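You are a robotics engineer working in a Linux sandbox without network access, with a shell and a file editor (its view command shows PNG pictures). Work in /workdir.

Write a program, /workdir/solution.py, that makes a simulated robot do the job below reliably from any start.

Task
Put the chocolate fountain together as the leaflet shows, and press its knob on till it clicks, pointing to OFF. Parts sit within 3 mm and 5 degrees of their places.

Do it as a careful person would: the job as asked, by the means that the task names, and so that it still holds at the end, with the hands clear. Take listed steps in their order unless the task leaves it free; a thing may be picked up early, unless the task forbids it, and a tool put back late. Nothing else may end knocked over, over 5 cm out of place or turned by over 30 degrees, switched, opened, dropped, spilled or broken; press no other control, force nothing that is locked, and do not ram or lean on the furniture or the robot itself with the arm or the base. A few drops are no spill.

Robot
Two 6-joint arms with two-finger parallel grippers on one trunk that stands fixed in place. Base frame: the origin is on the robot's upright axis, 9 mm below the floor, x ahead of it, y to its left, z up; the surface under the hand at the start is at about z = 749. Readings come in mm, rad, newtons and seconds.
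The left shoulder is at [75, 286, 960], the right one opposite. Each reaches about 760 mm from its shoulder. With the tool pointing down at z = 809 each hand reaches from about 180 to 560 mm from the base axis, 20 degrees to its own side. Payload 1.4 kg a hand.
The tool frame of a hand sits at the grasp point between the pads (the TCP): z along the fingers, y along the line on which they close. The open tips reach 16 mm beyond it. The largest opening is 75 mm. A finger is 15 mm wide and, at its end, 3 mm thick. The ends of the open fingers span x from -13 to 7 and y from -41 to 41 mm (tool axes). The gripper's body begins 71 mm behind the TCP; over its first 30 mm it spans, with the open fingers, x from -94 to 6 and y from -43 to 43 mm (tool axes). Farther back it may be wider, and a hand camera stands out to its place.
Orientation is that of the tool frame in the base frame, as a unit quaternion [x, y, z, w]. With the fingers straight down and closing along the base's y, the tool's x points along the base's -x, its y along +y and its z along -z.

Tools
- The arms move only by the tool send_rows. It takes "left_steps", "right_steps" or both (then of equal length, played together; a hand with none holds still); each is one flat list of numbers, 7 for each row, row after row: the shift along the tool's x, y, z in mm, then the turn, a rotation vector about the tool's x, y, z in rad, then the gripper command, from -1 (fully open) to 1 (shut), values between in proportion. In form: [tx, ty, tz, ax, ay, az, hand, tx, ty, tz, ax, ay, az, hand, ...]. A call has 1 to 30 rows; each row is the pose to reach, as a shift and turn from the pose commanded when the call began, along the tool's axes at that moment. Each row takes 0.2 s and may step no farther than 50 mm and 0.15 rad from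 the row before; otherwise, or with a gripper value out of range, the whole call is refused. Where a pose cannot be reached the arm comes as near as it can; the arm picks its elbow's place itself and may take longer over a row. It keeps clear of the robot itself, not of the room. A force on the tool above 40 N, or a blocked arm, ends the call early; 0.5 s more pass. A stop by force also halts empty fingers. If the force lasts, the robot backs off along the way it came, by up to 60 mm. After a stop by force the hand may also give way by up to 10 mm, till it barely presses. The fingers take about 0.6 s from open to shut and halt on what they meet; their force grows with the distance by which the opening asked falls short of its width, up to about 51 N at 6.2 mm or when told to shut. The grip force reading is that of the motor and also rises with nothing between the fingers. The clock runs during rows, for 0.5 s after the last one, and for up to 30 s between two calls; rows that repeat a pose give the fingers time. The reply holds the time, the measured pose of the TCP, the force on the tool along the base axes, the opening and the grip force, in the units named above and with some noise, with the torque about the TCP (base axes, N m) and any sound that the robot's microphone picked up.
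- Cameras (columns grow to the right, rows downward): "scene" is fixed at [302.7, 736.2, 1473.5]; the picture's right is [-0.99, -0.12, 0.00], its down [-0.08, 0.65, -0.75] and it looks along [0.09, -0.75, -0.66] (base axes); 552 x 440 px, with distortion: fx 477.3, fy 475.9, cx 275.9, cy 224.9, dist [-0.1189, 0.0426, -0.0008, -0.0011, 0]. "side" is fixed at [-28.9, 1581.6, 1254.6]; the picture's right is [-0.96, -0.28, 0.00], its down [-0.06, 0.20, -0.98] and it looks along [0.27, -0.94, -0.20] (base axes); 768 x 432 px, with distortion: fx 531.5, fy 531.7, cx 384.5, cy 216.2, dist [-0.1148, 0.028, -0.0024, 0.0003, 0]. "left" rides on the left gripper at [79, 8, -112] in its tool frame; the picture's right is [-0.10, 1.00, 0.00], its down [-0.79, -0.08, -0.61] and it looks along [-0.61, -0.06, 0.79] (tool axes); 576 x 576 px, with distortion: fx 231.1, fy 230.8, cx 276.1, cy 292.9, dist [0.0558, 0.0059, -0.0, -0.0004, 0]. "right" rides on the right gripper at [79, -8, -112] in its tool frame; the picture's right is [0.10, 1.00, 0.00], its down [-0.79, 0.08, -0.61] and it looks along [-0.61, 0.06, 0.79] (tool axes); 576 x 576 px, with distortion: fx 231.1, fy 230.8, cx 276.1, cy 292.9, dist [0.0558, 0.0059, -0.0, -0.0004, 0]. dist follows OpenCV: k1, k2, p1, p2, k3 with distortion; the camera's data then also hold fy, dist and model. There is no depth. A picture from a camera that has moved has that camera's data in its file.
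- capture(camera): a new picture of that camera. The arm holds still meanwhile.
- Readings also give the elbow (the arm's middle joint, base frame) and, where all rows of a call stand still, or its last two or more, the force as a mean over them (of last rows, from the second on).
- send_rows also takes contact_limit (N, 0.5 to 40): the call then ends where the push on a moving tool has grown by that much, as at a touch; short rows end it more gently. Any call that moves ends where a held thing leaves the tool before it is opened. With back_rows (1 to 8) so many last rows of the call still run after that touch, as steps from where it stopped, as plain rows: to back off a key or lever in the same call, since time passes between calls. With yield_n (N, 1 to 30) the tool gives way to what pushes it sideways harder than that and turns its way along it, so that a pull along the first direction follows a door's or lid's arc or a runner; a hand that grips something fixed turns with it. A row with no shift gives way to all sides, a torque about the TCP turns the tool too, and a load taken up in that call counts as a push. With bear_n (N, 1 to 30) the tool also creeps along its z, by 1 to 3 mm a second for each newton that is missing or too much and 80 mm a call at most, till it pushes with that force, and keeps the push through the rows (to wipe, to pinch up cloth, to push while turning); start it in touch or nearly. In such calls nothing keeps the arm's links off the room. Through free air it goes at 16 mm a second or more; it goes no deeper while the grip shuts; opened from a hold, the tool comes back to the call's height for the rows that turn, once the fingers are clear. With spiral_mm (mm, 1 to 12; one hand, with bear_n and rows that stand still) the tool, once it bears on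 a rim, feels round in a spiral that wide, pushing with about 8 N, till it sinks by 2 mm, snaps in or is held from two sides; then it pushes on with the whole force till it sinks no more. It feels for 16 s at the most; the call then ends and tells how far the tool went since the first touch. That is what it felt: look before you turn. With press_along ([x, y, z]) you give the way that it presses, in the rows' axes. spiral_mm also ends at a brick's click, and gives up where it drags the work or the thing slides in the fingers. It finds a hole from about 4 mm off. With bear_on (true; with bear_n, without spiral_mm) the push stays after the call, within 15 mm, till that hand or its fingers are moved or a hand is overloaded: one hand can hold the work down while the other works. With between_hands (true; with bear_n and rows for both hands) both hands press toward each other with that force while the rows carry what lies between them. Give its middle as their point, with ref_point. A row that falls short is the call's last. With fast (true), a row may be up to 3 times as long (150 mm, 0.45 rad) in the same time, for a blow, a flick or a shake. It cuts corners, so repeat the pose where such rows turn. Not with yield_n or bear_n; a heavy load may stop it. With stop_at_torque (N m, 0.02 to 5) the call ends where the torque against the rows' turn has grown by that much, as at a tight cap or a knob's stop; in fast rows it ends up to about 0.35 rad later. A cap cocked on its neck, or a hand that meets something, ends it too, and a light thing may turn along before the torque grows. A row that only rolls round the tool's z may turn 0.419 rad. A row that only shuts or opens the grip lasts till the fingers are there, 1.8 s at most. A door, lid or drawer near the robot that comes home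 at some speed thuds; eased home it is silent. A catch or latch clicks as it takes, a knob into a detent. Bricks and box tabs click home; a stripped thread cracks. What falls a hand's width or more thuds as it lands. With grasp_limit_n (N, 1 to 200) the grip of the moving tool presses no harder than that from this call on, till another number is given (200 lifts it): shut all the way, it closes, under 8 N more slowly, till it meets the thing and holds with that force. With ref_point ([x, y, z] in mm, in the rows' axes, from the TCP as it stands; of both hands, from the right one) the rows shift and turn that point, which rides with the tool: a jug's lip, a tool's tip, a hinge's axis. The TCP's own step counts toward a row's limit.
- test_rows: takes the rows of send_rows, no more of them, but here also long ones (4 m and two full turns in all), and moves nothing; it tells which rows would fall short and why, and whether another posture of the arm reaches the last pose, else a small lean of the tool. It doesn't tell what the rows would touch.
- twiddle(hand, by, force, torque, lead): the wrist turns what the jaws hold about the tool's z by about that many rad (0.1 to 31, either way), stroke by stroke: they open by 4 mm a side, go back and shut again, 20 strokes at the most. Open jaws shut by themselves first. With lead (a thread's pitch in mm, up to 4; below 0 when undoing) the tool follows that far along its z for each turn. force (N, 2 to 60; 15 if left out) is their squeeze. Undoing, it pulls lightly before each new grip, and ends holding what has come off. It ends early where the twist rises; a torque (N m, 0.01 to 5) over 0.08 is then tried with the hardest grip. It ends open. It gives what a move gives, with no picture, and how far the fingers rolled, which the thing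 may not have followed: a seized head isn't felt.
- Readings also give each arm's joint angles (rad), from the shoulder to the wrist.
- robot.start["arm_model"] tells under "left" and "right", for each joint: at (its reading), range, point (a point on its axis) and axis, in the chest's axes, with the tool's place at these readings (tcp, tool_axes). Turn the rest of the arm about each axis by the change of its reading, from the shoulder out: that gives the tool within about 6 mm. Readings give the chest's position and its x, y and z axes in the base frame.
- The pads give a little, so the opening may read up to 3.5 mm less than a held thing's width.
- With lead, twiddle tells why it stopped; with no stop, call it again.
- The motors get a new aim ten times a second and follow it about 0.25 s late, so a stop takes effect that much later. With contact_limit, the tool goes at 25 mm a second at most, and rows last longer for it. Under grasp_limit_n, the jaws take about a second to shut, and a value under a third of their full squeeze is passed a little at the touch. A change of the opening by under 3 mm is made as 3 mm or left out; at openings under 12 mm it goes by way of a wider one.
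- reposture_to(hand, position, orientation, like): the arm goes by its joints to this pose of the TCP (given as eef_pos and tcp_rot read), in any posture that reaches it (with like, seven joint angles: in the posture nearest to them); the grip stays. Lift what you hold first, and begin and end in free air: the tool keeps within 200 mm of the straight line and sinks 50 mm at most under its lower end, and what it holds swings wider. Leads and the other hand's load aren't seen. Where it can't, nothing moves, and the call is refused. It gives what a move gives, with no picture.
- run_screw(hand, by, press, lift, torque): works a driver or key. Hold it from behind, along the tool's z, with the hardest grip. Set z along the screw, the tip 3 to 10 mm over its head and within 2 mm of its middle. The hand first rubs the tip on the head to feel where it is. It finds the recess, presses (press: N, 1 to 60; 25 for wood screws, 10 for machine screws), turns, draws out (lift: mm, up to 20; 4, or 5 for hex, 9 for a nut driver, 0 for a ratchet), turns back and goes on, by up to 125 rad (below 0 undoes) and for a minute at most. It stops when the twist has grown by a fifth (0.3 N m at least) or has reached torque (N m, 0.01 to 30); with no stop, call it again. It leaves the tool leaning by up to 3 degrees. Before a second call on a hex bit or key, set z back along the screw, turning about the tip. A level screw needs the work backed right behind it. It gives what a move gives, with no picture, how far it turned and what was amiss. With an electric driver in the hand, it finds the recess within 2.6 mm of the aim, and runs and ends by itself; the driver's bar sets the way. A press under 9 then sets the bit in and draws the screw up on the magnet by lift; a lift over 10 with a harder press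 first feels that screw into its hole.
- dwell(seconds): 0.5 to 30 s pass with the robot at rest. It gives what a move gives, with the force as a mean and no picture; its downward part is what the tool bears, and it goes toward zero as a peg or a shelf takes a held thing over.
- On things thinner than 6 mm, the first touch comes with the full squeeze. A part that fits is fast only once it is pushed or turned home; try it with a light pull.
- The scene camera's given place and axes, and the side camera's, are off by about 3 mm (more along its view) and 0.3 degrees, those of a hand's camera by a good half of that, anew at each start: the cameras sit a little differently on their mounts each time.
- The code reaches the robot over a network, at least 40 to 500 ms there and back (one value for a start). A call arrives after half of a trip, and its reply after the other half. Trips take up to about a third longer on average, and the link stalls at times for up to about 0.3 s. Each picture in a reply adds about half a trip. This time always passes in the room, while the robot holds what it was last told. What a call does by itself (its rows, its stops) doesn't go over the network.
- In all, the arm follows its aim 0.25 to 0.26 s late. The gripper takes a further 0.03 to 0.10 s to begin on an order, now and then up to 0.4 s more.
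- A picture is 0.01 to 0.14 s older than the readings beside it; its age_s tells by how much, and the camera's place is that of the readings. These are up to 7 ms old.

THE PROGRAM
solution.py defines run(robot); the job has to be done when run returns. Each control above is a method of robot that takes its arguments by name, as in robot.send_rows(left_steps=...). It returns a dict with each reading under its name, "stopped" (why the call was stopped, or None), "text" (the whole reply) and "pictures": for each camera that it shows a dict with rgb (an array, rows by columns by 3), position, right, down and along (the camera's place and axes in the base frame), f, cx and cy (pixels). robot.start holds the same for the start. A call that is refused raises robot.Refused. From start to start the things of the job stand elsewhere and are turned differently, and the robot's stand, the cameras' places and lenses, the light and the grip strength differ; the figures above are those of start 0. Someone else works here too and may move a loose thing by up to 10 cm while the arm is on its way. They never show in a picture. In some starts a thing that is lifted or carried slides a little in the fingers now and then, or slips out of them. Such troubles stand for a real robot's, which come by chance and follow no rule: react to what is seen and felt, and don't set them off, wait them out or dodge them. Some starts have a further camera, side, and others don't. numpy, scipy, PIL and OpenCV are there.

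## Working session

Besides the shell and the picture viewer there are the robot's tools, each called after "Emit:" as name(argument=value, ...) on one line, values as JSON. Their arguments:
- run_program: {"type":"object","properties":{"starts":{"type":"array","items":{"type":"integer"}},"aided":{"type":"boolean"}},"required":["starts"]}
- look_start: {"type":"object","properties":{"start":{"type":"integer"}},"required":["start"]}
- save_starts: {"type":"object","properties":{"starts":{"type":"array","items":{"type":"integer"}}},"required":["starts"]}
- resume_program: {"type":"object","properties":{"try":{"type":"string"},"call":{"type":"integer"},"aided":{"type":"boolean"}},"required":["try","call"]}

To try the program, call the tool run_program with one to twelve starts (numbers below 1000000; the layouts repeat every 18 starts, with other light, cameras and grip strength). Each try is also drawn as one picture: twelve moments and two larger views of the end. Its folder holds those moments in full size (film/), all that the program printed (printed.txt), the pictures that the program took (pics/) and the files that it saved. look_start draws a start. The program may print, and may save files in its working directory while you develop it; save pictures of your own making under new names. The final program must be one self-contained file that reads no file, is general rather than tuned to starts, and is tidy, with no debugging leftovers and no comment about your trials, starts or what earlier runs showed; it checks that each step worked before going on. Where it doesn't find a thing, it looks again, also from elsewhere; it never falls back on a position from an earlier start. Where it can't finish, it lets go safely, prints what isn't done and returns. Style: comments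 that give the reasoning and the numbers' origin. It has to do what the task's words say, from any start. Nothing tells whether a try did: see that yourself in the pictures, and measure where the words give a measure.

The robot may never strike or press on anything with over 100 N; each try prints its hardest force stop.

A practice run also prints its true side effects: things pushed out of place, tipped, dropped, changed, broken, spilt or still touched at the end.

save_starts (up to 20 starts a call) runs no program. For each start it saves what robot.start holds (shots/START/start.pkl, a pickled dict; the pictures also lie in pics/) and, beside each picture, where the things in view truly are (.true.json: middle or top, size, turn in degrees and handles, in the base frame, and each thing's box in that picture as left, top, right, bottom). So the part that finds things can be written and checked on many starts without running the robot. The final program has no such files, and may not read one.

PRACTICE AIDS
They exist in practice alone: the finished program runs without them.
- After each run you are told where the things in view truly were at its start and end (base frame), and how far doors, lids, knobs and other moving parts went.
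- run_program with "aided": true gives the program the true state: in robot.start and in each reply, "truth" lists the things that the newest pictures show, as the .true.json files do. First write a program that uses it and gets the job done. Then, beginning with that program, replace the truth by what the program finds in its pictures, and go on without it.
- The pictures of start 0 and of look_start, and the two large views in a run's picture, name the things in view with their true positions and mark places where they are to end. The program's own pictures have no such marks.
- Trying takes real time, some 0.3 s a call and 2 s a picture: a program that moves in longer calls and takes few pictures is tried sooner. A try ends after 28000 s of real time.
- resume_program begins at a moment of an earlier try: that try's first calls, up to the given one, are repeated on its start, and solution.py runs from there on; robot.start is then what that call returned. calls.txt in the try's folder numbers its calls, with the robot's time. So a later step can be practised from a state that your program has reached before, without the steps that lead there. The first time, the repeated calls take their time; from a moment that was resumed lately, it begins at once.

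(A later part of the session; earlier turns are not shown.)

```bash
cd /workdir && ls && wc -l src/*.py
```

```text
dev
pics
runs
shots
solution.py
src
start0
tmp
  181 src/a_geometry.py
  194 src/b_parts.py
  116 src/c_arm.py
  137 src/d_world.py
  337 src/e_vision.py
  320 src/f_plan.py
  185 src/g_job.py
  322 src/h_carry.py
  119 src/i_run.py
 1911 total
```

```bash
cd /workdir && cat src/h_carry.py
```

```text
# ---------------------------------------------------------------- taking and fitting a part

# The leaflet's order. For each part: what carries it, its foot's height on that, how far it slides on.
STEPS = {
    "basin": ("base", 75, 22),
    "auger": ("base", 97, 32),
    "long tube": ("base", 79, 18),
    "large tier": ("long tube", 50, 30),
    "medium tube": ("long tube", 86, 14),
    "medium tier": ("medium tube", 30, 30),
    "short tube": ("medium tube", 62, 14),
    "small tier": ("short tube", 18, 30),
    "crown": ("short tube", 46, 14),
    "knob": ("shaft", 2, 8),
}


def on_carrier(name):
    return pose(STEPS[name][1] * UP, turn(2, np.pi))  # OFF lies toward the base's middle


def seat(world, name):
    carrier = STEPS[name][0]
    return (world.where(carrier) if world.bottom(carrier) == "base" else seat(world, carrier)) @ on_carrier(name)


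def headroom(world, name):
    """How far over its seat a part has to be to clear what it goes onto."""
    tallest = "shaft" if name == "knob" else "auger" if world.parent["auger"] == "base" else "base"
    return world.where(tallest)[2, 3] + SHAPES[tallest].height - seat(world, name)[2, 3]


def astride(world, name):
    """Whether a part is on or right over its seat."""
    return np.linalg.norm((world.where(name) - seat(world, name))[:2, 3]) < 20


def seated(world, name):
    """Whether a part is believed to be well within the 3 mm and 5 degrees that the task allows."""
    off = inverse(seat(world, name)) @ world.where(name)
    askew = max(lean(off), abs(np.degrees(heading(off[:, 0]))) * (name == "knob"))
    return world.parent[name] == STEPS[name][0] and np.linalg.norm(off[:3, 3]) < 2.7 and askew < 4.5


def way_out(world, name):
    """The least level shift that brings a part on the table out from under the robot's plate or the basin."""
    skin, (front, half_width, _) = apply(world.where(name), SHAPES[name].skin), TRUNK[0][1]
    out = np.max(front + 6 - skin[np.abs(skin[:, 1]) < half_width + 6, 0], initial=0) * level(0)
    if world.parent["basin"] == "base" and not astride(world, name):
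        away = (skin - world.where("basin")[:3, 3]) * [1, 1, 0]
        out += max(SHAPES["basin"].radius + 6 - np.linalg.norm(away, axis=1).min(), 0) * unit(away.mean(0))
    return out


def seat_rates(world, name):
    return rate(world, name, seat(world, name), headroom(world, name) + 10, name == "knob")


class Missing(Trouble):
    """A part is not where it was believed to be."""

    def __init__(self, job, name):
        super().__init__(f"the {name} is not where it was")
        bottom = job.world.bottom(name)
        job.doubtful |= {bottom} if bottom == "base" else {bottom, name}


class Carry:
    """One part's way in one hand."""

    def __init__(self, job, name, move):
        self.job, self.world, self.arm = job, job.world, job.arms[move.side]
        self.name, self.side, self.move, self.grasp = name, move.side, move, move.grasp
        self.cameras = [move.side]
        self.origin = None

    # ------------------------------------------------------------ taking

    def confirm(self):
        if self.job.look(self.side, focus=self.world.bottom(self.name), doubt=SHOVED).share(self.name) < UNSEEN:
            raise Missing(self.job, self.name)

    def gripping(self):
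        return self.world.where(self.name) @ self.move.take @ self.grasp.hold

    def grip(self):
        job, world, arm, name, side = self.job, self.world, self.arm, self.name, self.side
        arm.set_gap(self.grasp.gap)
        planned = self.gripping() @ BACK_OFF
        job.travel(side, world.joints(side, planned))
        world.loosen(world.bottom(name), [1, 1, 0, 0, 0, 0.12 if name == "knob" else 0.03])
        self.confirm()
        if np.linalg.norm((self.gripping() @ BACK_OFF - planned)[:3, 3]) > 15:
            raise Missing(job, name)
        job.slide(side, self.gripping() @ pose((0, 0, -18)))
        self.confirm()
        for _ in range(4):
            if np.linalg.norm(job.ease(side, self.gripping())) < (1.0 if name == "knob" else 1.8):
                break
        arm.set_gap(0)
        if abs(arm.gap - self.grasp.width) > min(4, 0.7 * self.grasp.width):
            raise Missing(job, name)

    def take(self):
        job, world, arm, name, side = self.job, self.world, self.arm, self.name, self.side
        self.grip()
        # What sits on a pin or a tube has to come off it straight.
        straight = headroom(world, name) + 10 if astride(world, name) else 35 * (name == "auger")
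        # The pads centre the part between them; along them it stays where it stood.
        start, out = world.where(side), way_out(world, name)
        self.origin = shifted(world.where(name), out) @ self.move.take @ inverse(self.move.put)
        held = inverse(self.move.put @ self.grasp.hold)
        held[[0, 2], 3] = (inverse(start) @ world.where(name))[[0, 2], 3]
        world.put(name, side, held, [1.5, 1, 1.5, 0.03, 0.03, 0.03])
        arm.load = SHAPES[name].kg, middle(name, held)
        if straight or out.any():
            job.ease(side, shifted(start, straight * UP if straight else out + 2 * UP), swings=2, free=False)
        job.slide(side, shifted(start, out + max(55, straight) * UP))
        self.check()

    # ------------------------------------------------------------ holding

    def holding(self):
        return self.world.parent.get(self.name) == self.side and self.arm.gap > max(self.grasp.width - 8, 1.2)

    def check(self):
        """Finds anew how the part sits in the fingers."""
        if not self.holding():
            raise Trouble(f"the {self.name} has slipped out of the fingers")
        self.world.loosen(self.name, [1, 0.2, 1, 0.003, 0.015, 0.003])
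        for doubt in (SLID, 3 * SLID):
            views = [self.job.look(camera, focus=self.name, doubt=doubt) for camera in self.cameras]
            if not views[0].share(self.name) < UNSEEN:
                return views
        raise Trouble(f"the {self.name} has shifted too far in the fingers")

    def tool_for(self, T):
        return T @ inverse(self.world.local(self.name))

    def travel(self, T):
        self.job.travel(self.side, self.world.joints(self.side, T))

    def ease(self, T, **how):
        return self.job.ease(self.side, self.tool_for(T), self.world.local(self.name)[:3, 3], **how)

    # ------------------------------------------------------------ fitting

    def watch(self, point, passes):
        """Brings the other hand to where it sees point from the side: one camera cannot tell depth."""
        world, other = self.world, OTHER[self.side]
        sweep = [world.joints(self.side, self.tool_for(T)) for T in passes]
        try:
            self.job.travel(other, plan_view(world, other, point, 180, 20, heading(world.where(self.side)[:3, 2]), sweep))
            self.cameras = [self.side, other]
        except Trouble:
            pass

    def threaded(self):
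        return self.name != "knob" and self.world.parent["auger"] == "base"

    def over_seat(self, height):
        world = self.world
        T = shifted(seat(world, self.name), height * UP)
        if self.threaded():  # the auger leans a little on its pin: meet its tip, then draw it upright
            tip = apply(world.where("auger"), UP * SHAPES["auger"].height)
            upright = max(headroom(world, self.name) - 62, STEPS[self.name][2] + 5)
            T[:2, 3] += (tip - T[:3, 3])[:2] * np.interp(height, [upright, max(headroom(world, self.name) - 32, upright + 1)], [0, 1])
        return T

    def height(self):
        return (self.world.where(self.name) - seat(self.world, self.name))[2, 3]

    def line_up(self, height, within, free=False):
        if np.fmax.reduce([view.share(*self.world.stack("base")) for view in self.check()]) < UNSEEN:
            raise Missing(self.job, "base")
        for _ in range(4):
            if np.linalg.norm((self.world.where(self.name) - self.over_seat(height))[:3, 3] * [1, 1, 0.3]) < within:
                break
            self.ease(self.over_seat(height), free=free)

    def rub(self):
        """Bears lightly on what holds the part up, and feels for the way in along a spiral of three turns."""
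        out = np.r_[np.sqrt(np.linspace(0, 1, 30)), 0]
        path = shifted(self.over_seat(self.height() - 4), 3.2 * out[:, None] * turn(2, 6 * np.pi * out)[..., 0])
        self.arm.shake(self.world.joints(self.side, self.tool_for(path)), swings=2, free=False)

    def lower(self, height):
        """Whether the part goes down to that height. The soft arm lets a part that catches stay behind,
        with a push of a few newtons."""
        last_stretch = self.name == "knob" and height < 0  # it rests 2 mm high on its shaft, and 8 on top of it
        if self.ease(self.over_seat(height), swings=5, free=False)[2] > (6 if last_stretch else 8.5):
            self.rub()
            if self.ease(self.over_seat(height), swings=5, free=False)[2] > (9.5 if last_stretch else 8.5):
                return False
        return self.press() if last_stretch else True

    def press(self):
        """Pushes straight down, harder and harder, and tells whether the click was heard."""
        arm = self.arm
        q, clicks = arm.q.copy(), arm.clicks
        try:
            for newtons in np.arange(4, HARDEST_PRESS + 1, 2):
                arm.push = give(self.side, q, (newtons / 9.81, apply(self.world.local(self.name), 5 * UP)))
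                arm.shake([q], swings=2, free=False)
                if arm.clicks > clicks:
                    break
        finally:
            arm.push = np.zeros(6)
            arm.send(np.linspace(arm.aim, arm.resting(q), 8))
        return arm.clicks > clicks

    def fit(self):
        world, name = self.world, self.name
        top, gate = headroom(world, name) + 8, STEPS[name][2] + 5
        if name == "knob":  # from right above it would hide its shaft
            self.travel(self.tool_for(self.over_seat(6)) @ BACK_OFF)
            self.watch(self.over_seat(12)[:3, 3], [self.over_seat(0)])
            self.check()
            self.ease(self.over_seat(top))
        else:
            self.travel(self.tool_for(self.over_seat(top + 10)))
            self.ease(self.over_seat(top))
            self.watch(self.over_seat(top + 10)[:3, 3], [self.over_seat(0), self.over_seat(top / 2)])
        self.line_up(top, 1.5, True)
        marks = list(np.linspace(top, gate, int((top - gate) / 28) + 2)[1:]) + [gate - 20] * (gate > 20) + [-3]
        misses = 0
        while marks:
            if not self.lower(marks[0]):
                misses += 1
                if misses > 3:
                    raise Trouble(f"the {name} does not go on")
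                self.ease(self.over_seat(self.height() + 6), free=False)
                self.line_up(self.height(), 0.7)
            elif marks.pop(0) == gate:
                if top - gate > 70:
                    self.watch(self.over_seat(gate)[:3, 3], [self.over_seat(h) for h in (0, top / 2, top)])
                self.line_up(gate, 0.7 if name in ("auger", "knob") else 1.0, not self.threaded())
        self.arm.load = Arm.EMPTY
        if name != "knob":
            self.ease(self.over_seat(-3), swings=4, free=False)
            self.check()
            if self.height() > 4:
                raise Trouble(f"the {name} is not down on its seat")
        self.leave_on_seat()

    # ------------------------------------------------------------ letting go

    def let_go(self):
        self.arm.load = Arm.EMPTY
        self.arm.send([self.arm.resting(self.arm.q)])
        self.arm.set_gap(self.grasp.gap)

    def back_off(self):
        self.job.slide(self.side, self.world.where(self.side) @ BACK_OFF)
        return [self.job.look(camera) for camera in self.cameras]

    def leave_on_seat(self):
        """Lets go, and makes sure that the part is then seen on its seat, if need be from elsewhere."""
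        job, world, name = self.job, self.world, self.name
        self.let_go()
        world.put(name, STEPS[name][0], on_carrier(name), [0.4, 0.4, 0.5, 0.01, 0.01, 0.03])
        views = self.back_off()
        for side in (OTHER[self.side], self.side):
            if any(view.share(name) > SEEN for view in views):
                return
            views += job.look_at(middle(name, world.where(name)), [side], 220, 30, focus=name, doubt=PERCHED)
        if np.fmax.reduce([view.share(name) for view in views]) < UNSEEN + 0.1:
            self.lose()

    def lose(self):
        self.job.stand(self.name, pose([*self.world.where(self.name)[:2, 3], self.world.where("table")[2, 3]]), 1)
        self.job.astray.add(self.name)

    def set_down(self, T):
        self.travel(self.tool_for(shifted(T, 30 * UP)))
        self.job.look(self.side, focus=self.name, doubt=SLID)
        self.ease(shifted(T, 4 * UP))
        self.arm.load = Arm.EMPTY
        self.ease(shifted(T, -2 * UP), swings=4, free=False)
        missed_by = (self.world.where(self.name) - T)[:3, 3] * [1, 1, 0]
        self.let_go()
        self.job.stand(self.name, shifted(T, missed_by), 2)
        self.back_off()

    def give_up(self, keep=False):
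        """Ends with the hand clear of the work, and empty unless it is to keep the part."""
        job, world, name = self.job, self.world, self.name
        if self.holding():
            if astride(world, name):
                self.ease(self.over_seat(headroom(world, name) + 15), swings=2, free=False)
            job.park(OTHER[self.side])
            self.cameras = [self.side]
            if keep:
                self.travel(self.tool_for(shifted(self.origin, 55 * UP)))
            else:
                self.set_down(self.origin)
        elif world.parent[name] == self.side and astride(world, name):
            self.leave_on_seat()
        else:
            self.let_go()
            if world.parent[name] == self.side:
                self.lose()
            if np.linalg.norm((self.gripping() - world.where(self.side))[:3, 3]) < 30:
                job.slide(self.side, world.where(self.side) @ pose((0, 0, -40)))

    def drag(self, T):
        """Slides the base to T. The pads alone slip on its polished boss, so the hand takes its payload's
        worth off the weight."""
        world, arm, side = self.world, self.arm, self.side
        self.grip()
        start = world.where(side)
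        hold = inverse(world.where("base")) @ start
        for kg, at in ((0.5, start), (1.0, start), (1.35, start), (1.35, T @ hold), (0.7, None)):
            arm.load = kg, apply(inverse(hold), 85 * UP)
            self.job.ease(side, world.where(side) if at is None else at, swings=9 if at is not start else 2, free=False)
        at = world.where(side) @ inverse(hold)
        self.let_go()
        self.job.stand("base", pose([*at[:2, 3], T[2, 3]], turn(2, heading(at[:, 0]))), 3)
        self.job.astray.add("base")
        self.job.slide(side, world.where(side) @ BACK_OFF)
```

```bash
cd /workdir && cat src/a_geometry.py src/c_arm.py src/g_job.py
```

```text
import contextlib
import copy
import itertools

import cv2
import numpy as np
from scipy.spatial import ConvexHull
from scipy.spatial.transform import Rotation

UP = np.array([0.0, 0.0, 1.0])
SIDES = ("left", "right")
OTHER = {"left": "right", "right": "left"}


class Trouble(Exception):
    """A step did not work out; the caller looks again and decides what to do."""


# ---------------------------------------------------------------- poses (4 x 4, mm and rad)

def turn(axis, angle):
    """Rotation about x, y or z (axis 0, 1, 2); angle may be an array."""
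    angle = np.asarray(angle, float)
    R = np.zeros(angle.shape + (3, 3))
    i, j = (axis + 1) % 3, (axis + 2) % 3
    R[..., axis, axis] = 1
    R[..., i, i] = R[..., j, j] = np.cos(angle)
    R[..., j, i] = np.sin(angle)
    R[..., i, j] = -R[..., j, i]
    return R


def rotation(vector):
    return Rotation.from_rotvec(vector).as_matrix()


def rotvec(R):
    return Rotation.from_matrix(R).as_rotvec()


def pose(p=(0, 0, 0), R=np.eye(3)):
    p = np.asarray(p, float)
    T = np.zeros(np.broadcast_shapes(p.shape[:-1], R.shape[:-2]) + (4, 4))
    T[..., :3, :3], T[..., :3, 3], T[..., 3, 3] = R, p, 1
    return T


def inverse(T):
    R = np.swapaxes(T[..., :3, :3], -1, -2)
    return pose(-(R @ T[..., :3, 3:])[..., 0], R)


def apply(T, points):
    """Points (n, 3) or (3,) through one pose, or (n, 3) through k poses to (k, n, 3)."""
    points = np.asarray(points, float)
    if T.ndim == 2:
        return points @ T[:3, :3].T + T[:3, 3]
    return points @ np.swapaxes(T[:, :3, :3], 1, 2) + T[:, None, :3, 3]


def shifted(T, by):
    return pose(by) @ T


def spun(T, point, angle):
    """A pose turned about the vertical through a point."""
    return pose(point, turn(2, angle)) @ shifted(T, -point)


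def unit(v):
    return v / (np.linalg.norm(v, axis=-1, keepdims=True) + 1e-12)


def wrap(angle):
    return (angle + np.pi) % (2 * np.pi) - np.pi


def heading(v):
    return np.arctan2(v[1], v[0])


def level(angle):
    return np.array([np.cos(angle), np.sin(angle), 0.0])


def swing(a, b):
    """The least rotation that takes direction a to direction b."""
    axis = np.cross(a, b)
    return rotation(unit(axis) * np.arctan2(np.linalg.norm(axis), a @ b))


def lean(T):
    """Degrees between a pose's z axis and the vertical."""
    return np.degrees(np.arccos(np.clip(T[2, 2], -1, 1)))


def pointing(yaw, pitch):
    """Tool axes with the fingers raised by pitch degrees from straight down, toward heading yaw."""
    return turn(2, yaw) @ turn(1, np.pi - np.radians(pitch))


def first(row):
    return row[0]


HEADINGS = pose(R=turn(2, np.radians(np.arange(0, 360, 7.5))))


# ---------------------------------------------------------------- the arm
# Lengths and ranges are those of robot.start["arm_model"]. Joints are taken as (yaw, shoulder,
# elbow, wrist pitch, wrist yaw, roll) in the right arm's sense; the left arm reads mirrored.

ROOT = {"left": np.array([60.0, 300.0, 960.0]), "right": np.array([60.0, -300.0, 960.0])}
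SHOULDER, UPPER_ARM, FOREARM, WRIST = 20.0, 264.0, 252.24, 74.0
FOREARM_BEND = 0.2402
WRIST_TO_TCP = np.array([44.0, 0.0, 166.3])
Q_LOW = np.array([-2.5, -1.536, 0.42, -1.536, -1.536, -2.059])  # the elbow stays short of straight
Q_HIGH = np.array([2.5, 2.059, 3.054, 1.536, 1.536, 2.059])


def joints_from_reading(side, angles):
    s = -1 if side == "left" else 1
    return np.array([s * angles[0], angles[1], angles[3], angles[4],
                     s * (angles[5] - np.pi / 2), s * angles[6]])


def chain(side, q):
    """A point on each joint's axis, the axes and the tool's pose, for joints q (..., 6)."""
    Z = turn(2, q[..., 0])
    out, across = Z[..., 0], Z[..., 1]
    upper = q[..., 1:2]
    fore = upper + q[..., 2:3] - FOREARM_BEND
    hand = upper + q[..., 2:3] + q[..., 3:4]
    points = [ROOT[side] + 0 * out, ROOT[side] + SHOULDER * out]
    for length, angle in ((UPPER_ARM, upper), (FOREARM, fore), (WRIST, hand)):
        points.append(points[-1] + length * (np.sin(angle) * out + np.cos(angle) * UP))
    W = Z @ turn(1, hand[..., 0])
    R = W @ turn(0, q[..., 4]) @ turn(2, q[..., 5])
    axes = [Z[..., 2], across, across, across, W[..., 0], R[..., 2]]
    return np.stack(points + points[-1:], -2), np.stack(axes, -2), pose(points[-1] + R @ WRIST_TO_TCP, R)


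def forward(side, q):
    return chain(side, q)[2]


def backward(side, T):
    """Joints for tool poses (..., 4, 4), elbow up. Beyond reach the elbow comes out straight."""
    w = T[..., :3, 3] - T[..., :3, :3] @ WRIST_TO_TCP - ROOT[side]
    yaw = np.arctan2(w[..., 1], w[..., 0])
    M = turn(2, -yaw) @ T[..., :3, :3]
    hand = (np.arctan2(M[..., 0, 2], M[..., 2, 2]) + 1) % (2 * np.pi) - 1
    r = np.hypot(w[..., 0], w[..., 1]) - SHOULDER - WRIST * np.sin(hand)
    z = w[..., 2] - WRIST * np.cos(hand)
    bend = np.arccos(np.clip((r * r + z * z - UPPER_ARM ** 2 - FOREARM ** 2) / (2 * UPPER_ARM * FOREARM), -1, 1))
    upper = np.arctan2(r, z) - np.arctan2(FOREARM * np.sin(bend), UPPER_ARM + FOREARM * np.cos(bend))
    elbow = bend + FOREARM_BEND
    return np.stack([yaw, upper, elbow, hand - upper - elbow, -np.arcsin(np.clip(M[..., 1, 2], -1, 1)),
                     np.arctan2(M[..., 1, 0], M[..., 1, 1])], -1)


def joint_room(q):
    """How far (rad) the joint nearest to its limit is from it; below zero is out of reach."""
    return np.minimum(q - Q_LOW, Q_HIGH - q).min(-1)


def jacobian(side, q, point):
    """6 x 6: shift (mm) of a point that rides with the tool, and the tool's turn, for each rad."""
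    points, axes, _ = chain(side, q)
    return np.vstack([np.cross(axes, point - points).T, axes.T])


def joint_loads(side, q, load):
    """N m that the arm's own weight and a load (kg, place in the tool frame) put on each joint."""
    points, axes, T = chain(side, q)
    hand, along = points[..., 4, :], T[..., :3, 2]
    masses = [(1, 1.47, points[..., 1:3, :].mean(-2)), (2, 0.98, points[..., 2:4, :].mean(-2)),  # usual for such arms
              (3, 0.47, hand - 55 * axes[..., 4, :]), (4, 0.4, hand + 5 * along), (5, 0.7, hand + 75 * along),
              (5, load[0], T[..., :3, :3] @ load[1] + T[..., :3, 3])]
    lever = sum((np.arange(6) <= last)[:, None] * kg * (at[..., None, :] - points) for last, kg, at in masses)
    return 9.81e-3 * (axes[..., 1] * lever[..., 0] - axes[..., 0] * lever[..., 1])


# ---------------------------------------------------------------- driving a soft arm with friction

class Arm:
    """One arm, driven joint by joint in the frame of its own readings.

    A joint stays where it is until its aim is farther off than friction over stiffness: its lag.
    So a long move leads each aim by that lag. The last millimetres are made by shaking the aims
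    to and fro by a little over the lag, less and less, which leaves each joint in the middle.
    """

    STIFFNESS = np.array([80.0, 80.0, 80.0, 10.0, 10.0, 10.0])  # N m/rad: torque read over aim error
    LAG = np.array([0.005, 0.022, 0.016, 0.019, 0.013, 0.011])  # rad: aim less reading in slow sweeps
    DROOP = np.array([0, 0.0045, 0.0013, 0.0015, 0, 0])  # rad: reading less aim after shaking ...
    RISE = np.array([0, 0.0004, 0, 0, 0, 0])  # ... and this much less for each N m of the arm's own weight
    SHAKE = LAG * [1, 1, -1, 1, -1, -1]  # with these signs the joints' swings nearly cancel at the tool
    EMPTY = (0.0, np.zeros(3))

    def __init__(self, robot, side):
        self.robot, self.side = robot, side
        self.clicks = 0
        self.note(robot.start)
        self.aim = self.q.copy()
        self.grip = -1.0
        self.load = self.EMPTY  # kg, and where in the tool frame
        self.trim = np.zeros(6)  # what the joints were last seen to hang beyond that
        self.push = np.zeros(6)  # how far the aims are put beyond the joints in order to press
        self.travelled = np.zeros(6)

    def note(self, reply):
        """Joint readings are rounded to 0.1 degree, the TCP's to 0.1 mm: let the TCP refine them."""
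        side = self.side
        self.reply = reply
        q = joints_from_reading(side, reply[side + "_joint angles"])
        T = forward(side, q)
        R = Rotation.from_quat(reply[side + "_tcp_rot"]).as_matrix()
        miss = np.r_[reply[side + "_eef_pos"] - T[:3, 3], rotvec(R @ T[:3, :3].T)]
        scale = np.array([0.06] * 3 + [0.0006] * 3)
        J = jacobian(side, q, T[:3, 3]) / scale[:, None]
        self.q = q + np.linalg.solve(J.T @ J + np.eye(6) / 0.0006 ** 2, J.T @ (miss / scale))
        self.gap = reply[side + "_finger_gap"]
        self.clicks += any(sound in str(reply.get("heard")) for sound in ("click", "snap"))
        self.force = np.array(reply[side + "_wrist_force"])

    def resting(self, q):
        """The aim under which joints at q feel no pull."""
        droop = self.trim + self.DROOP - self.RISE * joint_loads(self.side, q, self.EMPTY)
        return q + self.push - droop - give(self.side, q, self.load)

    def send(self, aims):
        """Plays joint aims as rows, split where a step is over a row's 50 mm or 0.15 rad."""
        rows, last = [], self.aim
        for aim in np.clip(aims, Q_LOW + 0.005, Q_HIGH - 0.005):
            step = inverse(forward(self.side, last)) @ forward(self.side, aim)
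            n = int(max(np.linalg.norm(step[:3, 3]) / 46, np.linalg.norm(rotvec(step[:3, :3])) / 0.13)) + 1
            rows += [last + (aim - last) * (k + 1) / n for k in range(n)]
            last = aim
        while rows:
            steps = inverse(forward(self.side, self.aim)) @ forward(self.side, np.array(rows[:30]))
            turns = rotvec(steps[:, :3, :3])
            wide = np.nonzero(np.linalg.norm(turns, axis=1) > 1.5)[0]  # rotation vectors stretch beyond
            n = wide[0] if len(wide) else len(steps)
            flat = np.c_[steps[:n, :3, 3], turns[:n], np.full(n, self.grip)].ravel().tolist()
            try:
                self.note(self.robot.send_rows(**{self.side + "_steps": flat}))
            except self.robot.Refused as refusal:
                raise Trouble(f"the {self.side} arm refused to move: {refusal}") from None
            self.aim, rows = rows[n - 1], rows[n:]
            if self.reply["stopped"] or "out of reach" in self.reply["text"]:
                why = self.reply["stopped"] or "out of reach"
                self.regain_aim()
                raise Trouble(f"the {self.side} arm was stopped: {why}")

    def regain_aim(self):
        """A call that ends early leaves the aim unknown; only reposture_to sets it outright."""
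        for rise in (0, 8, 20, 40):
            self.aim = backward(self.side, shifted(forward(self.side, self.resting(self.q)), rise * UP))
            T = forward(self.side, self.aim)
            try:
                self.note(self.robot.reposture_to(
                    hand=self.side, position=T[:3, 3].tolist(), like=self.reply[self.side + "_joint angles"],
                    orientation=Rotation.from_matrix(T[:3, :3]).as_quat().tolist()))
                return
            except self.robot.Refused:
                self.aim = self.resting(self.q)

    def follow(self, path):
        """Takes the joints along path (one row each) and leaves them at rest at its end."""
        steps = np.diff(np.vstack([self.q, path]), axis=0)
        travel = np.abs(steps).sum(0)
        self.travelled = self.travelled + travel
        self.trim = self.trim * np.exp(-travel.max() / 0.5)
        # A joint with next to no way to go is not led: it would only jump past its place.
        aims = self.resting(path) + 0.9 * self.LAG * np.sign(steps) * (travel > 0.003)
        self.send(np.vstack([aims, aims[-1], aims[-1], self.resting(path[-1])]))

    def shake(self, path, joints=1, swings=9, free=True):
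        """Shakes the joints along path (two rows each), then lets the shaking die away at its end."""
        size = np.r_[np.full(len(path) - 1, 1.6), np.linspace(1.7, 1.0, swings)]
        path = np.vstack([path] + [path[-1]] * (swings - 1))
        rest = self.resting(path)
        swung = rest + (size * (-1) ** np.arange(len(size))[::-1])[:, None] * self.SHAKE * joints
        self.travelled = self.travelled + np.abs(path[-1] - self.q) + 0.005 * joints
        self.send(np.stack([swung, rest], 1).reshape(-1, 6))
        if free:
            self.trim = self.trim + 0.6 * np.clip(self.q - path[-1], -0.012, 0.012) * joints

    def set_gap(self, mm):
        self.grip = float(np.clip(1 - mm / 37.5, -1, 1))
        self.send([self.aim] * 2)


def give(side, q, load):
    """How far the joints give under a load; aims that far beyond them press down with its weight."""
    return (joint_loads(side, q, load) - joint_loads(side, q, Arm.EMPTY)) / Arm.STIFFNESS
# ---------------------------------------------------------------- moving and looking

LARGE = ["base", "basin", "large tier", "medium tier", "small tier"]
SMALL = ["long tube", "medium tube", "short tube", "crown", "peg", "knob"]
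SPREAD = np.array([400, 560])  # how far from the base, along x and y, parts are looked for

# The mm and rad by which a part is searched for in a picture, if it may have been ...
SHOVED = np.array([14, 14, 0, 0, 0, 0.25])  # moved on the table
SLID = np.array([4, 0.3, 4, 0.01, 0.09, 0.01])  # sliding and swinging between the pads
PERCHED = np.array([1, 1, 8, 0.05, 0.05, 0.1])  # left short of its seat

# Shares of a part's edge points: true matches give 0.45 to 0.95, clutter up to about 0.3.
SEEN, UNSEEN = 0.45, 0.3


class Job:
    def __init__(self, robot):
        self.robot = robot
        self.arms = {side: Arm(robot, side) for side in SIDES}
        self.world = World(self.arms, robot.start["pictures"])
        self.doubtful = set()  # parts that were not seen where they should have been
        self.astray = set()  # parts that have surely left their believed poses
        self.carry = None  # the latest Carry

    # ------------------------------------------------------------ moving

    def travel(self, side, q):
        room = Room(self.world, side)
        way = room.route(self.arms[side].q, q)
        self.arms[side].follow(np.vstack([room.line(a, b, 35) for a, b in zip(way, way[1:]) if not np.allclose(a, b)] or [q]))

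    def park(self, side):
        if np.abs(self.arms[side].q - PARK).max() > 0.1 and not self.world.held_by(side):
            self.travel(side, PARK)

    def straight(self, side, T, step):
        """Joints along the straight way from where the tool is to T."""
        now = self.world.where(side)
        shift, twist = T[:3, 3] - now[:3, 3], rotvec(T[:3, :3] @ now[:3, :3].T)
        t = np.linspace(0, 1, int(max(np.linalg.norm(shift), 100 * np.linalg.norm(twist)) / step) + 2)[1:, None]
        return self.world.joints(side, pose(now[:3, 3] + t * shift, rotation(t * twist) @ now[:3, :3]))

    def slide(self, side, T):
        self.arms[side].follow(self.straight(side, T, 8))

    def ease(self, side, T, point=np.zeros(3), swings=9, free=True):
        """Shakes the tool along to T. Gives how far a point of the tool's frame has ended from its goal."""
        arm, path, joints = self.arms[side], self.straight(side, T, 3.5), np.ones(6)
        if abs(path[-1, 0] - arm.q[0]) < 0.008:
            # The first joint comes to rest least exactly, so it stays and the wrist makes up for it.
            J = jacobian(side, path[-1], apply(forward(side, path[-1]), point)) * np.c_[[1, 1, 1, 150, 150, 30]]
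            path = path + (path[:, :1] - arm.q[0]) * np.r_[-1, np.linalg.lstsq(J[:, 1:], J[:, 0], rcond=None)[0]]
            joints[0] = arm.trim[0] = 0
        arm.shake(path, joints, swings, free)
        return apply(self.world.where(side), point) - apply(T, point)

    # ------------------------------------------------------------ looking

    def look(self, camera, weight=1.0, focus=None, doubt=None):
        """Takes a picture into the belief. The part named by focus may have shifted by about doubt
        since it was last seen; that is believed only if it makes for a clearly better match."""
        world = self.world
        view = View(world, camera, self.robot.capture(camera=camera)["pictures"][camera])
        world.renew_play(view.arms)
        before = world.x.copy(), world.P.copy()
        groups = [[name for name in world.parts() if world.parent[name] not in SIDES]] + [[name] for name in world.parts()]
        view.seen = view.absorb(groups, weight)
        if view.share(focus) < 0.75:
            steady = world.x, world.P, view.seen
            share, (world.x, world.P) = view.share(focus), before
            world.loosen(focus, doubt)
            view.seen = view.absorb([[name for name in groups[0] if name != focus], [focus]], weight)
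            if not view.share(focus) > max(share + 0.12, SEEN):
                world.x, world.P, view.seen = steady
        for name in world.held_by("table"):
            if view.share(*world.stack(name), points=45) < 0.2:
                self.doubtful.add(name)
            elif view.share(*world.stack(name), points=45) > SEEN:
                self.doubtful.discard(name)
        return view

    def look_at(self, point, sides=None, distance=380, slope=60, across=None, **how):
        """One picture of a point by a free hand, the nearer one first, in a list; an empty list if neither can."""
        for side in sides or SIDES[::1 if point[1] > 0 else -1]:
            try:
                if not self.world.held_by(side):
                    self.park(OTHER[side])
                    self.travel(side, plan_view(self.world, side, point, distance, slope, across))
                    return [self.look(side, 0.2, **how)]
            except Trouble:
                continue
        return []

    def stand(self, name, T, doubt):
        """Enters a part that stands or lies on the table at T."""
        world = self.world
        rise, tilt = (0.2, 0.002) if lean(T) < 1 else (1.5, 0.06)  # what has fallen may rest on something
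        world.put(name, "table", inverse(world.where("table")) @ T, [doubt, doubt, rise, tilt, tilt, 0.05])
        self.doubtful.discard(name)
        self.astray.discard(name)
        if name == "base" and "shaft" not in world.parent:
            world.put("shaft", name, SHAFT_ON_BASE, [0.7, 0.3, 0.5, 0, 0, 0])
        if name == "peg" and "auger" not in world.parent:
            world.put("auger", name, AUGER_ON_PEG, [0.3, 0.3, 0.3, 0.006, 0.006, 0])

    def discover(self, views, names, centre, reach, doubt=3.0, least=0.4):
        table = TableMap(self.world, views, centre[:2] - reach, centre[:2] + reach)
        for score, name, T in list(table.find(names)):
            if score > least:
                self.stand(name, T, doubt)

    def survey(self):
        """Finds all parts, and calibrates both arms on them."""
        world = self.world
        view = View(world, "scene", self.robot.start["pictures"]["scene"])
        focus = centre = apply(world.where("table"), (410, 0, 0))  # of all that the arms can reach
        self.discover([view], ["basin", "base"], focus, np.array([390, 600]), 15, 0.45)
        if world.parts():
            view.absorb()
            focus = np.mean([world.where(name)[:3, 3] for name in world.held_by("table")], 0)
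            centre = world.where(world.parts()[0])[:3, 3]
        views = [view for side in SIDES for view in self.look_at(focus, [side])]
        for dy, dx in itertools.product((-340, -150, 50, 250), (-120, 170)):
            views += self.look_at(centre + (dx, dy, 0))
        # The better the arms are known, the better the pictures agree, and the other way round.
        for share, least in ((0.3, 0.35), (0.15, 0.4), (0.05, 0.4)):
            for name in world.parts():
                world.parent.pop(name)
            for names in (LARGE, SMALL):
                self.discover(views, names, centre, SPREAD, least=least)
                centre = world.where("base")[:3, 3] if "base" in world.parent else centre
                world.relax(share)
                for view in sorted(views, key=lambda view: -sum(a * n for a, n in view.seen.values())):
                    view.seen = view.absorb([world.parts()] + [[name] for name in names if name in world.parent], 0.5)
        world.covered = np.zeros((0, 2))
        for name in LARGE + SMALL:
            if name not in world.parts():
                self.hunt(name, centre, SPREAD, views)
        world.unseen = 0.0

    def hunt(self, name, centre, reach, views, fallen=False):
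        """Looks for a part ever farther round centre: by turns at the likeliest place and at a new one.
        The more of the table has been seen, the poorer a match will do."""
        visited, fresh = [], []
        for k in range(13):
            extent = np.minimum(reach + 45 * k, SPREAD)
            table = TableMap(self.world, views + fresh, centre[:2] - extent, centre[:2] + extent)
            score, _, T = next(table.find([name], fallen), (0, name, None))
            unchecked = score > 0.2 and all(np.linalg.norm(point - middle(name, T)) > 70 for point in visited)
            if score > 0.43 - 0.011 * k and not unchecked:
                self.stand(name, T, 3.0)
                for view in fresh:
                    view.absorb([[name]], 0.5)
                return
            # Steps of 2.4 rad spread the new places evenly.
            visited.append(middle(name, T) if unchecked else centre + 0.5 * np.r_[extent, 0] * level(2.4 * k))
            fresh += self.look_at(visited[-1], distance=260, across=(-1) ** k)  # from left and right by turns
        raise Trouble(f"the {name} is nowhere to be seen")

    def find_again(self, name):
        """Looks for a part where it was, then round about. Meanwhile the arms keep above its height."""
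        world = self.world
        was, parent = middle(name, world.where(name)), world.parent[name]
        world.unseen = SHAPES["auger" if name == "peg" else name].height + 10
        try:
            if name not in self.astray:
                for view in self.look_at(was, distance=320, focus=name, doubt=SHOVED * (1 + (len(world.stack(name)) > 2))):
                    if view.share(name, *world.stack(name)) > 0.55:
                        self.doubtful.discard(name)
                        return
            del world.parent[name]
            self.hunt(name, was, 220, [self.look("scene", 0.2)] + self.look_at(was, distance=320), True)
        finally:
            world.parent.setdefault(name, parent)
            world.unseen = 0.0

    def tidy(self):
        """Parks the free hands and finds what has gone missing."""
        for name in [name for name in SHAPES if name in self.doubtful | self.astray] + [None]:
            for side in SIDES:
                self.park(side)
            if name and not (name == "peg" and self.world.parent["auger"] != "peg"):
                self.find_again(name)
```

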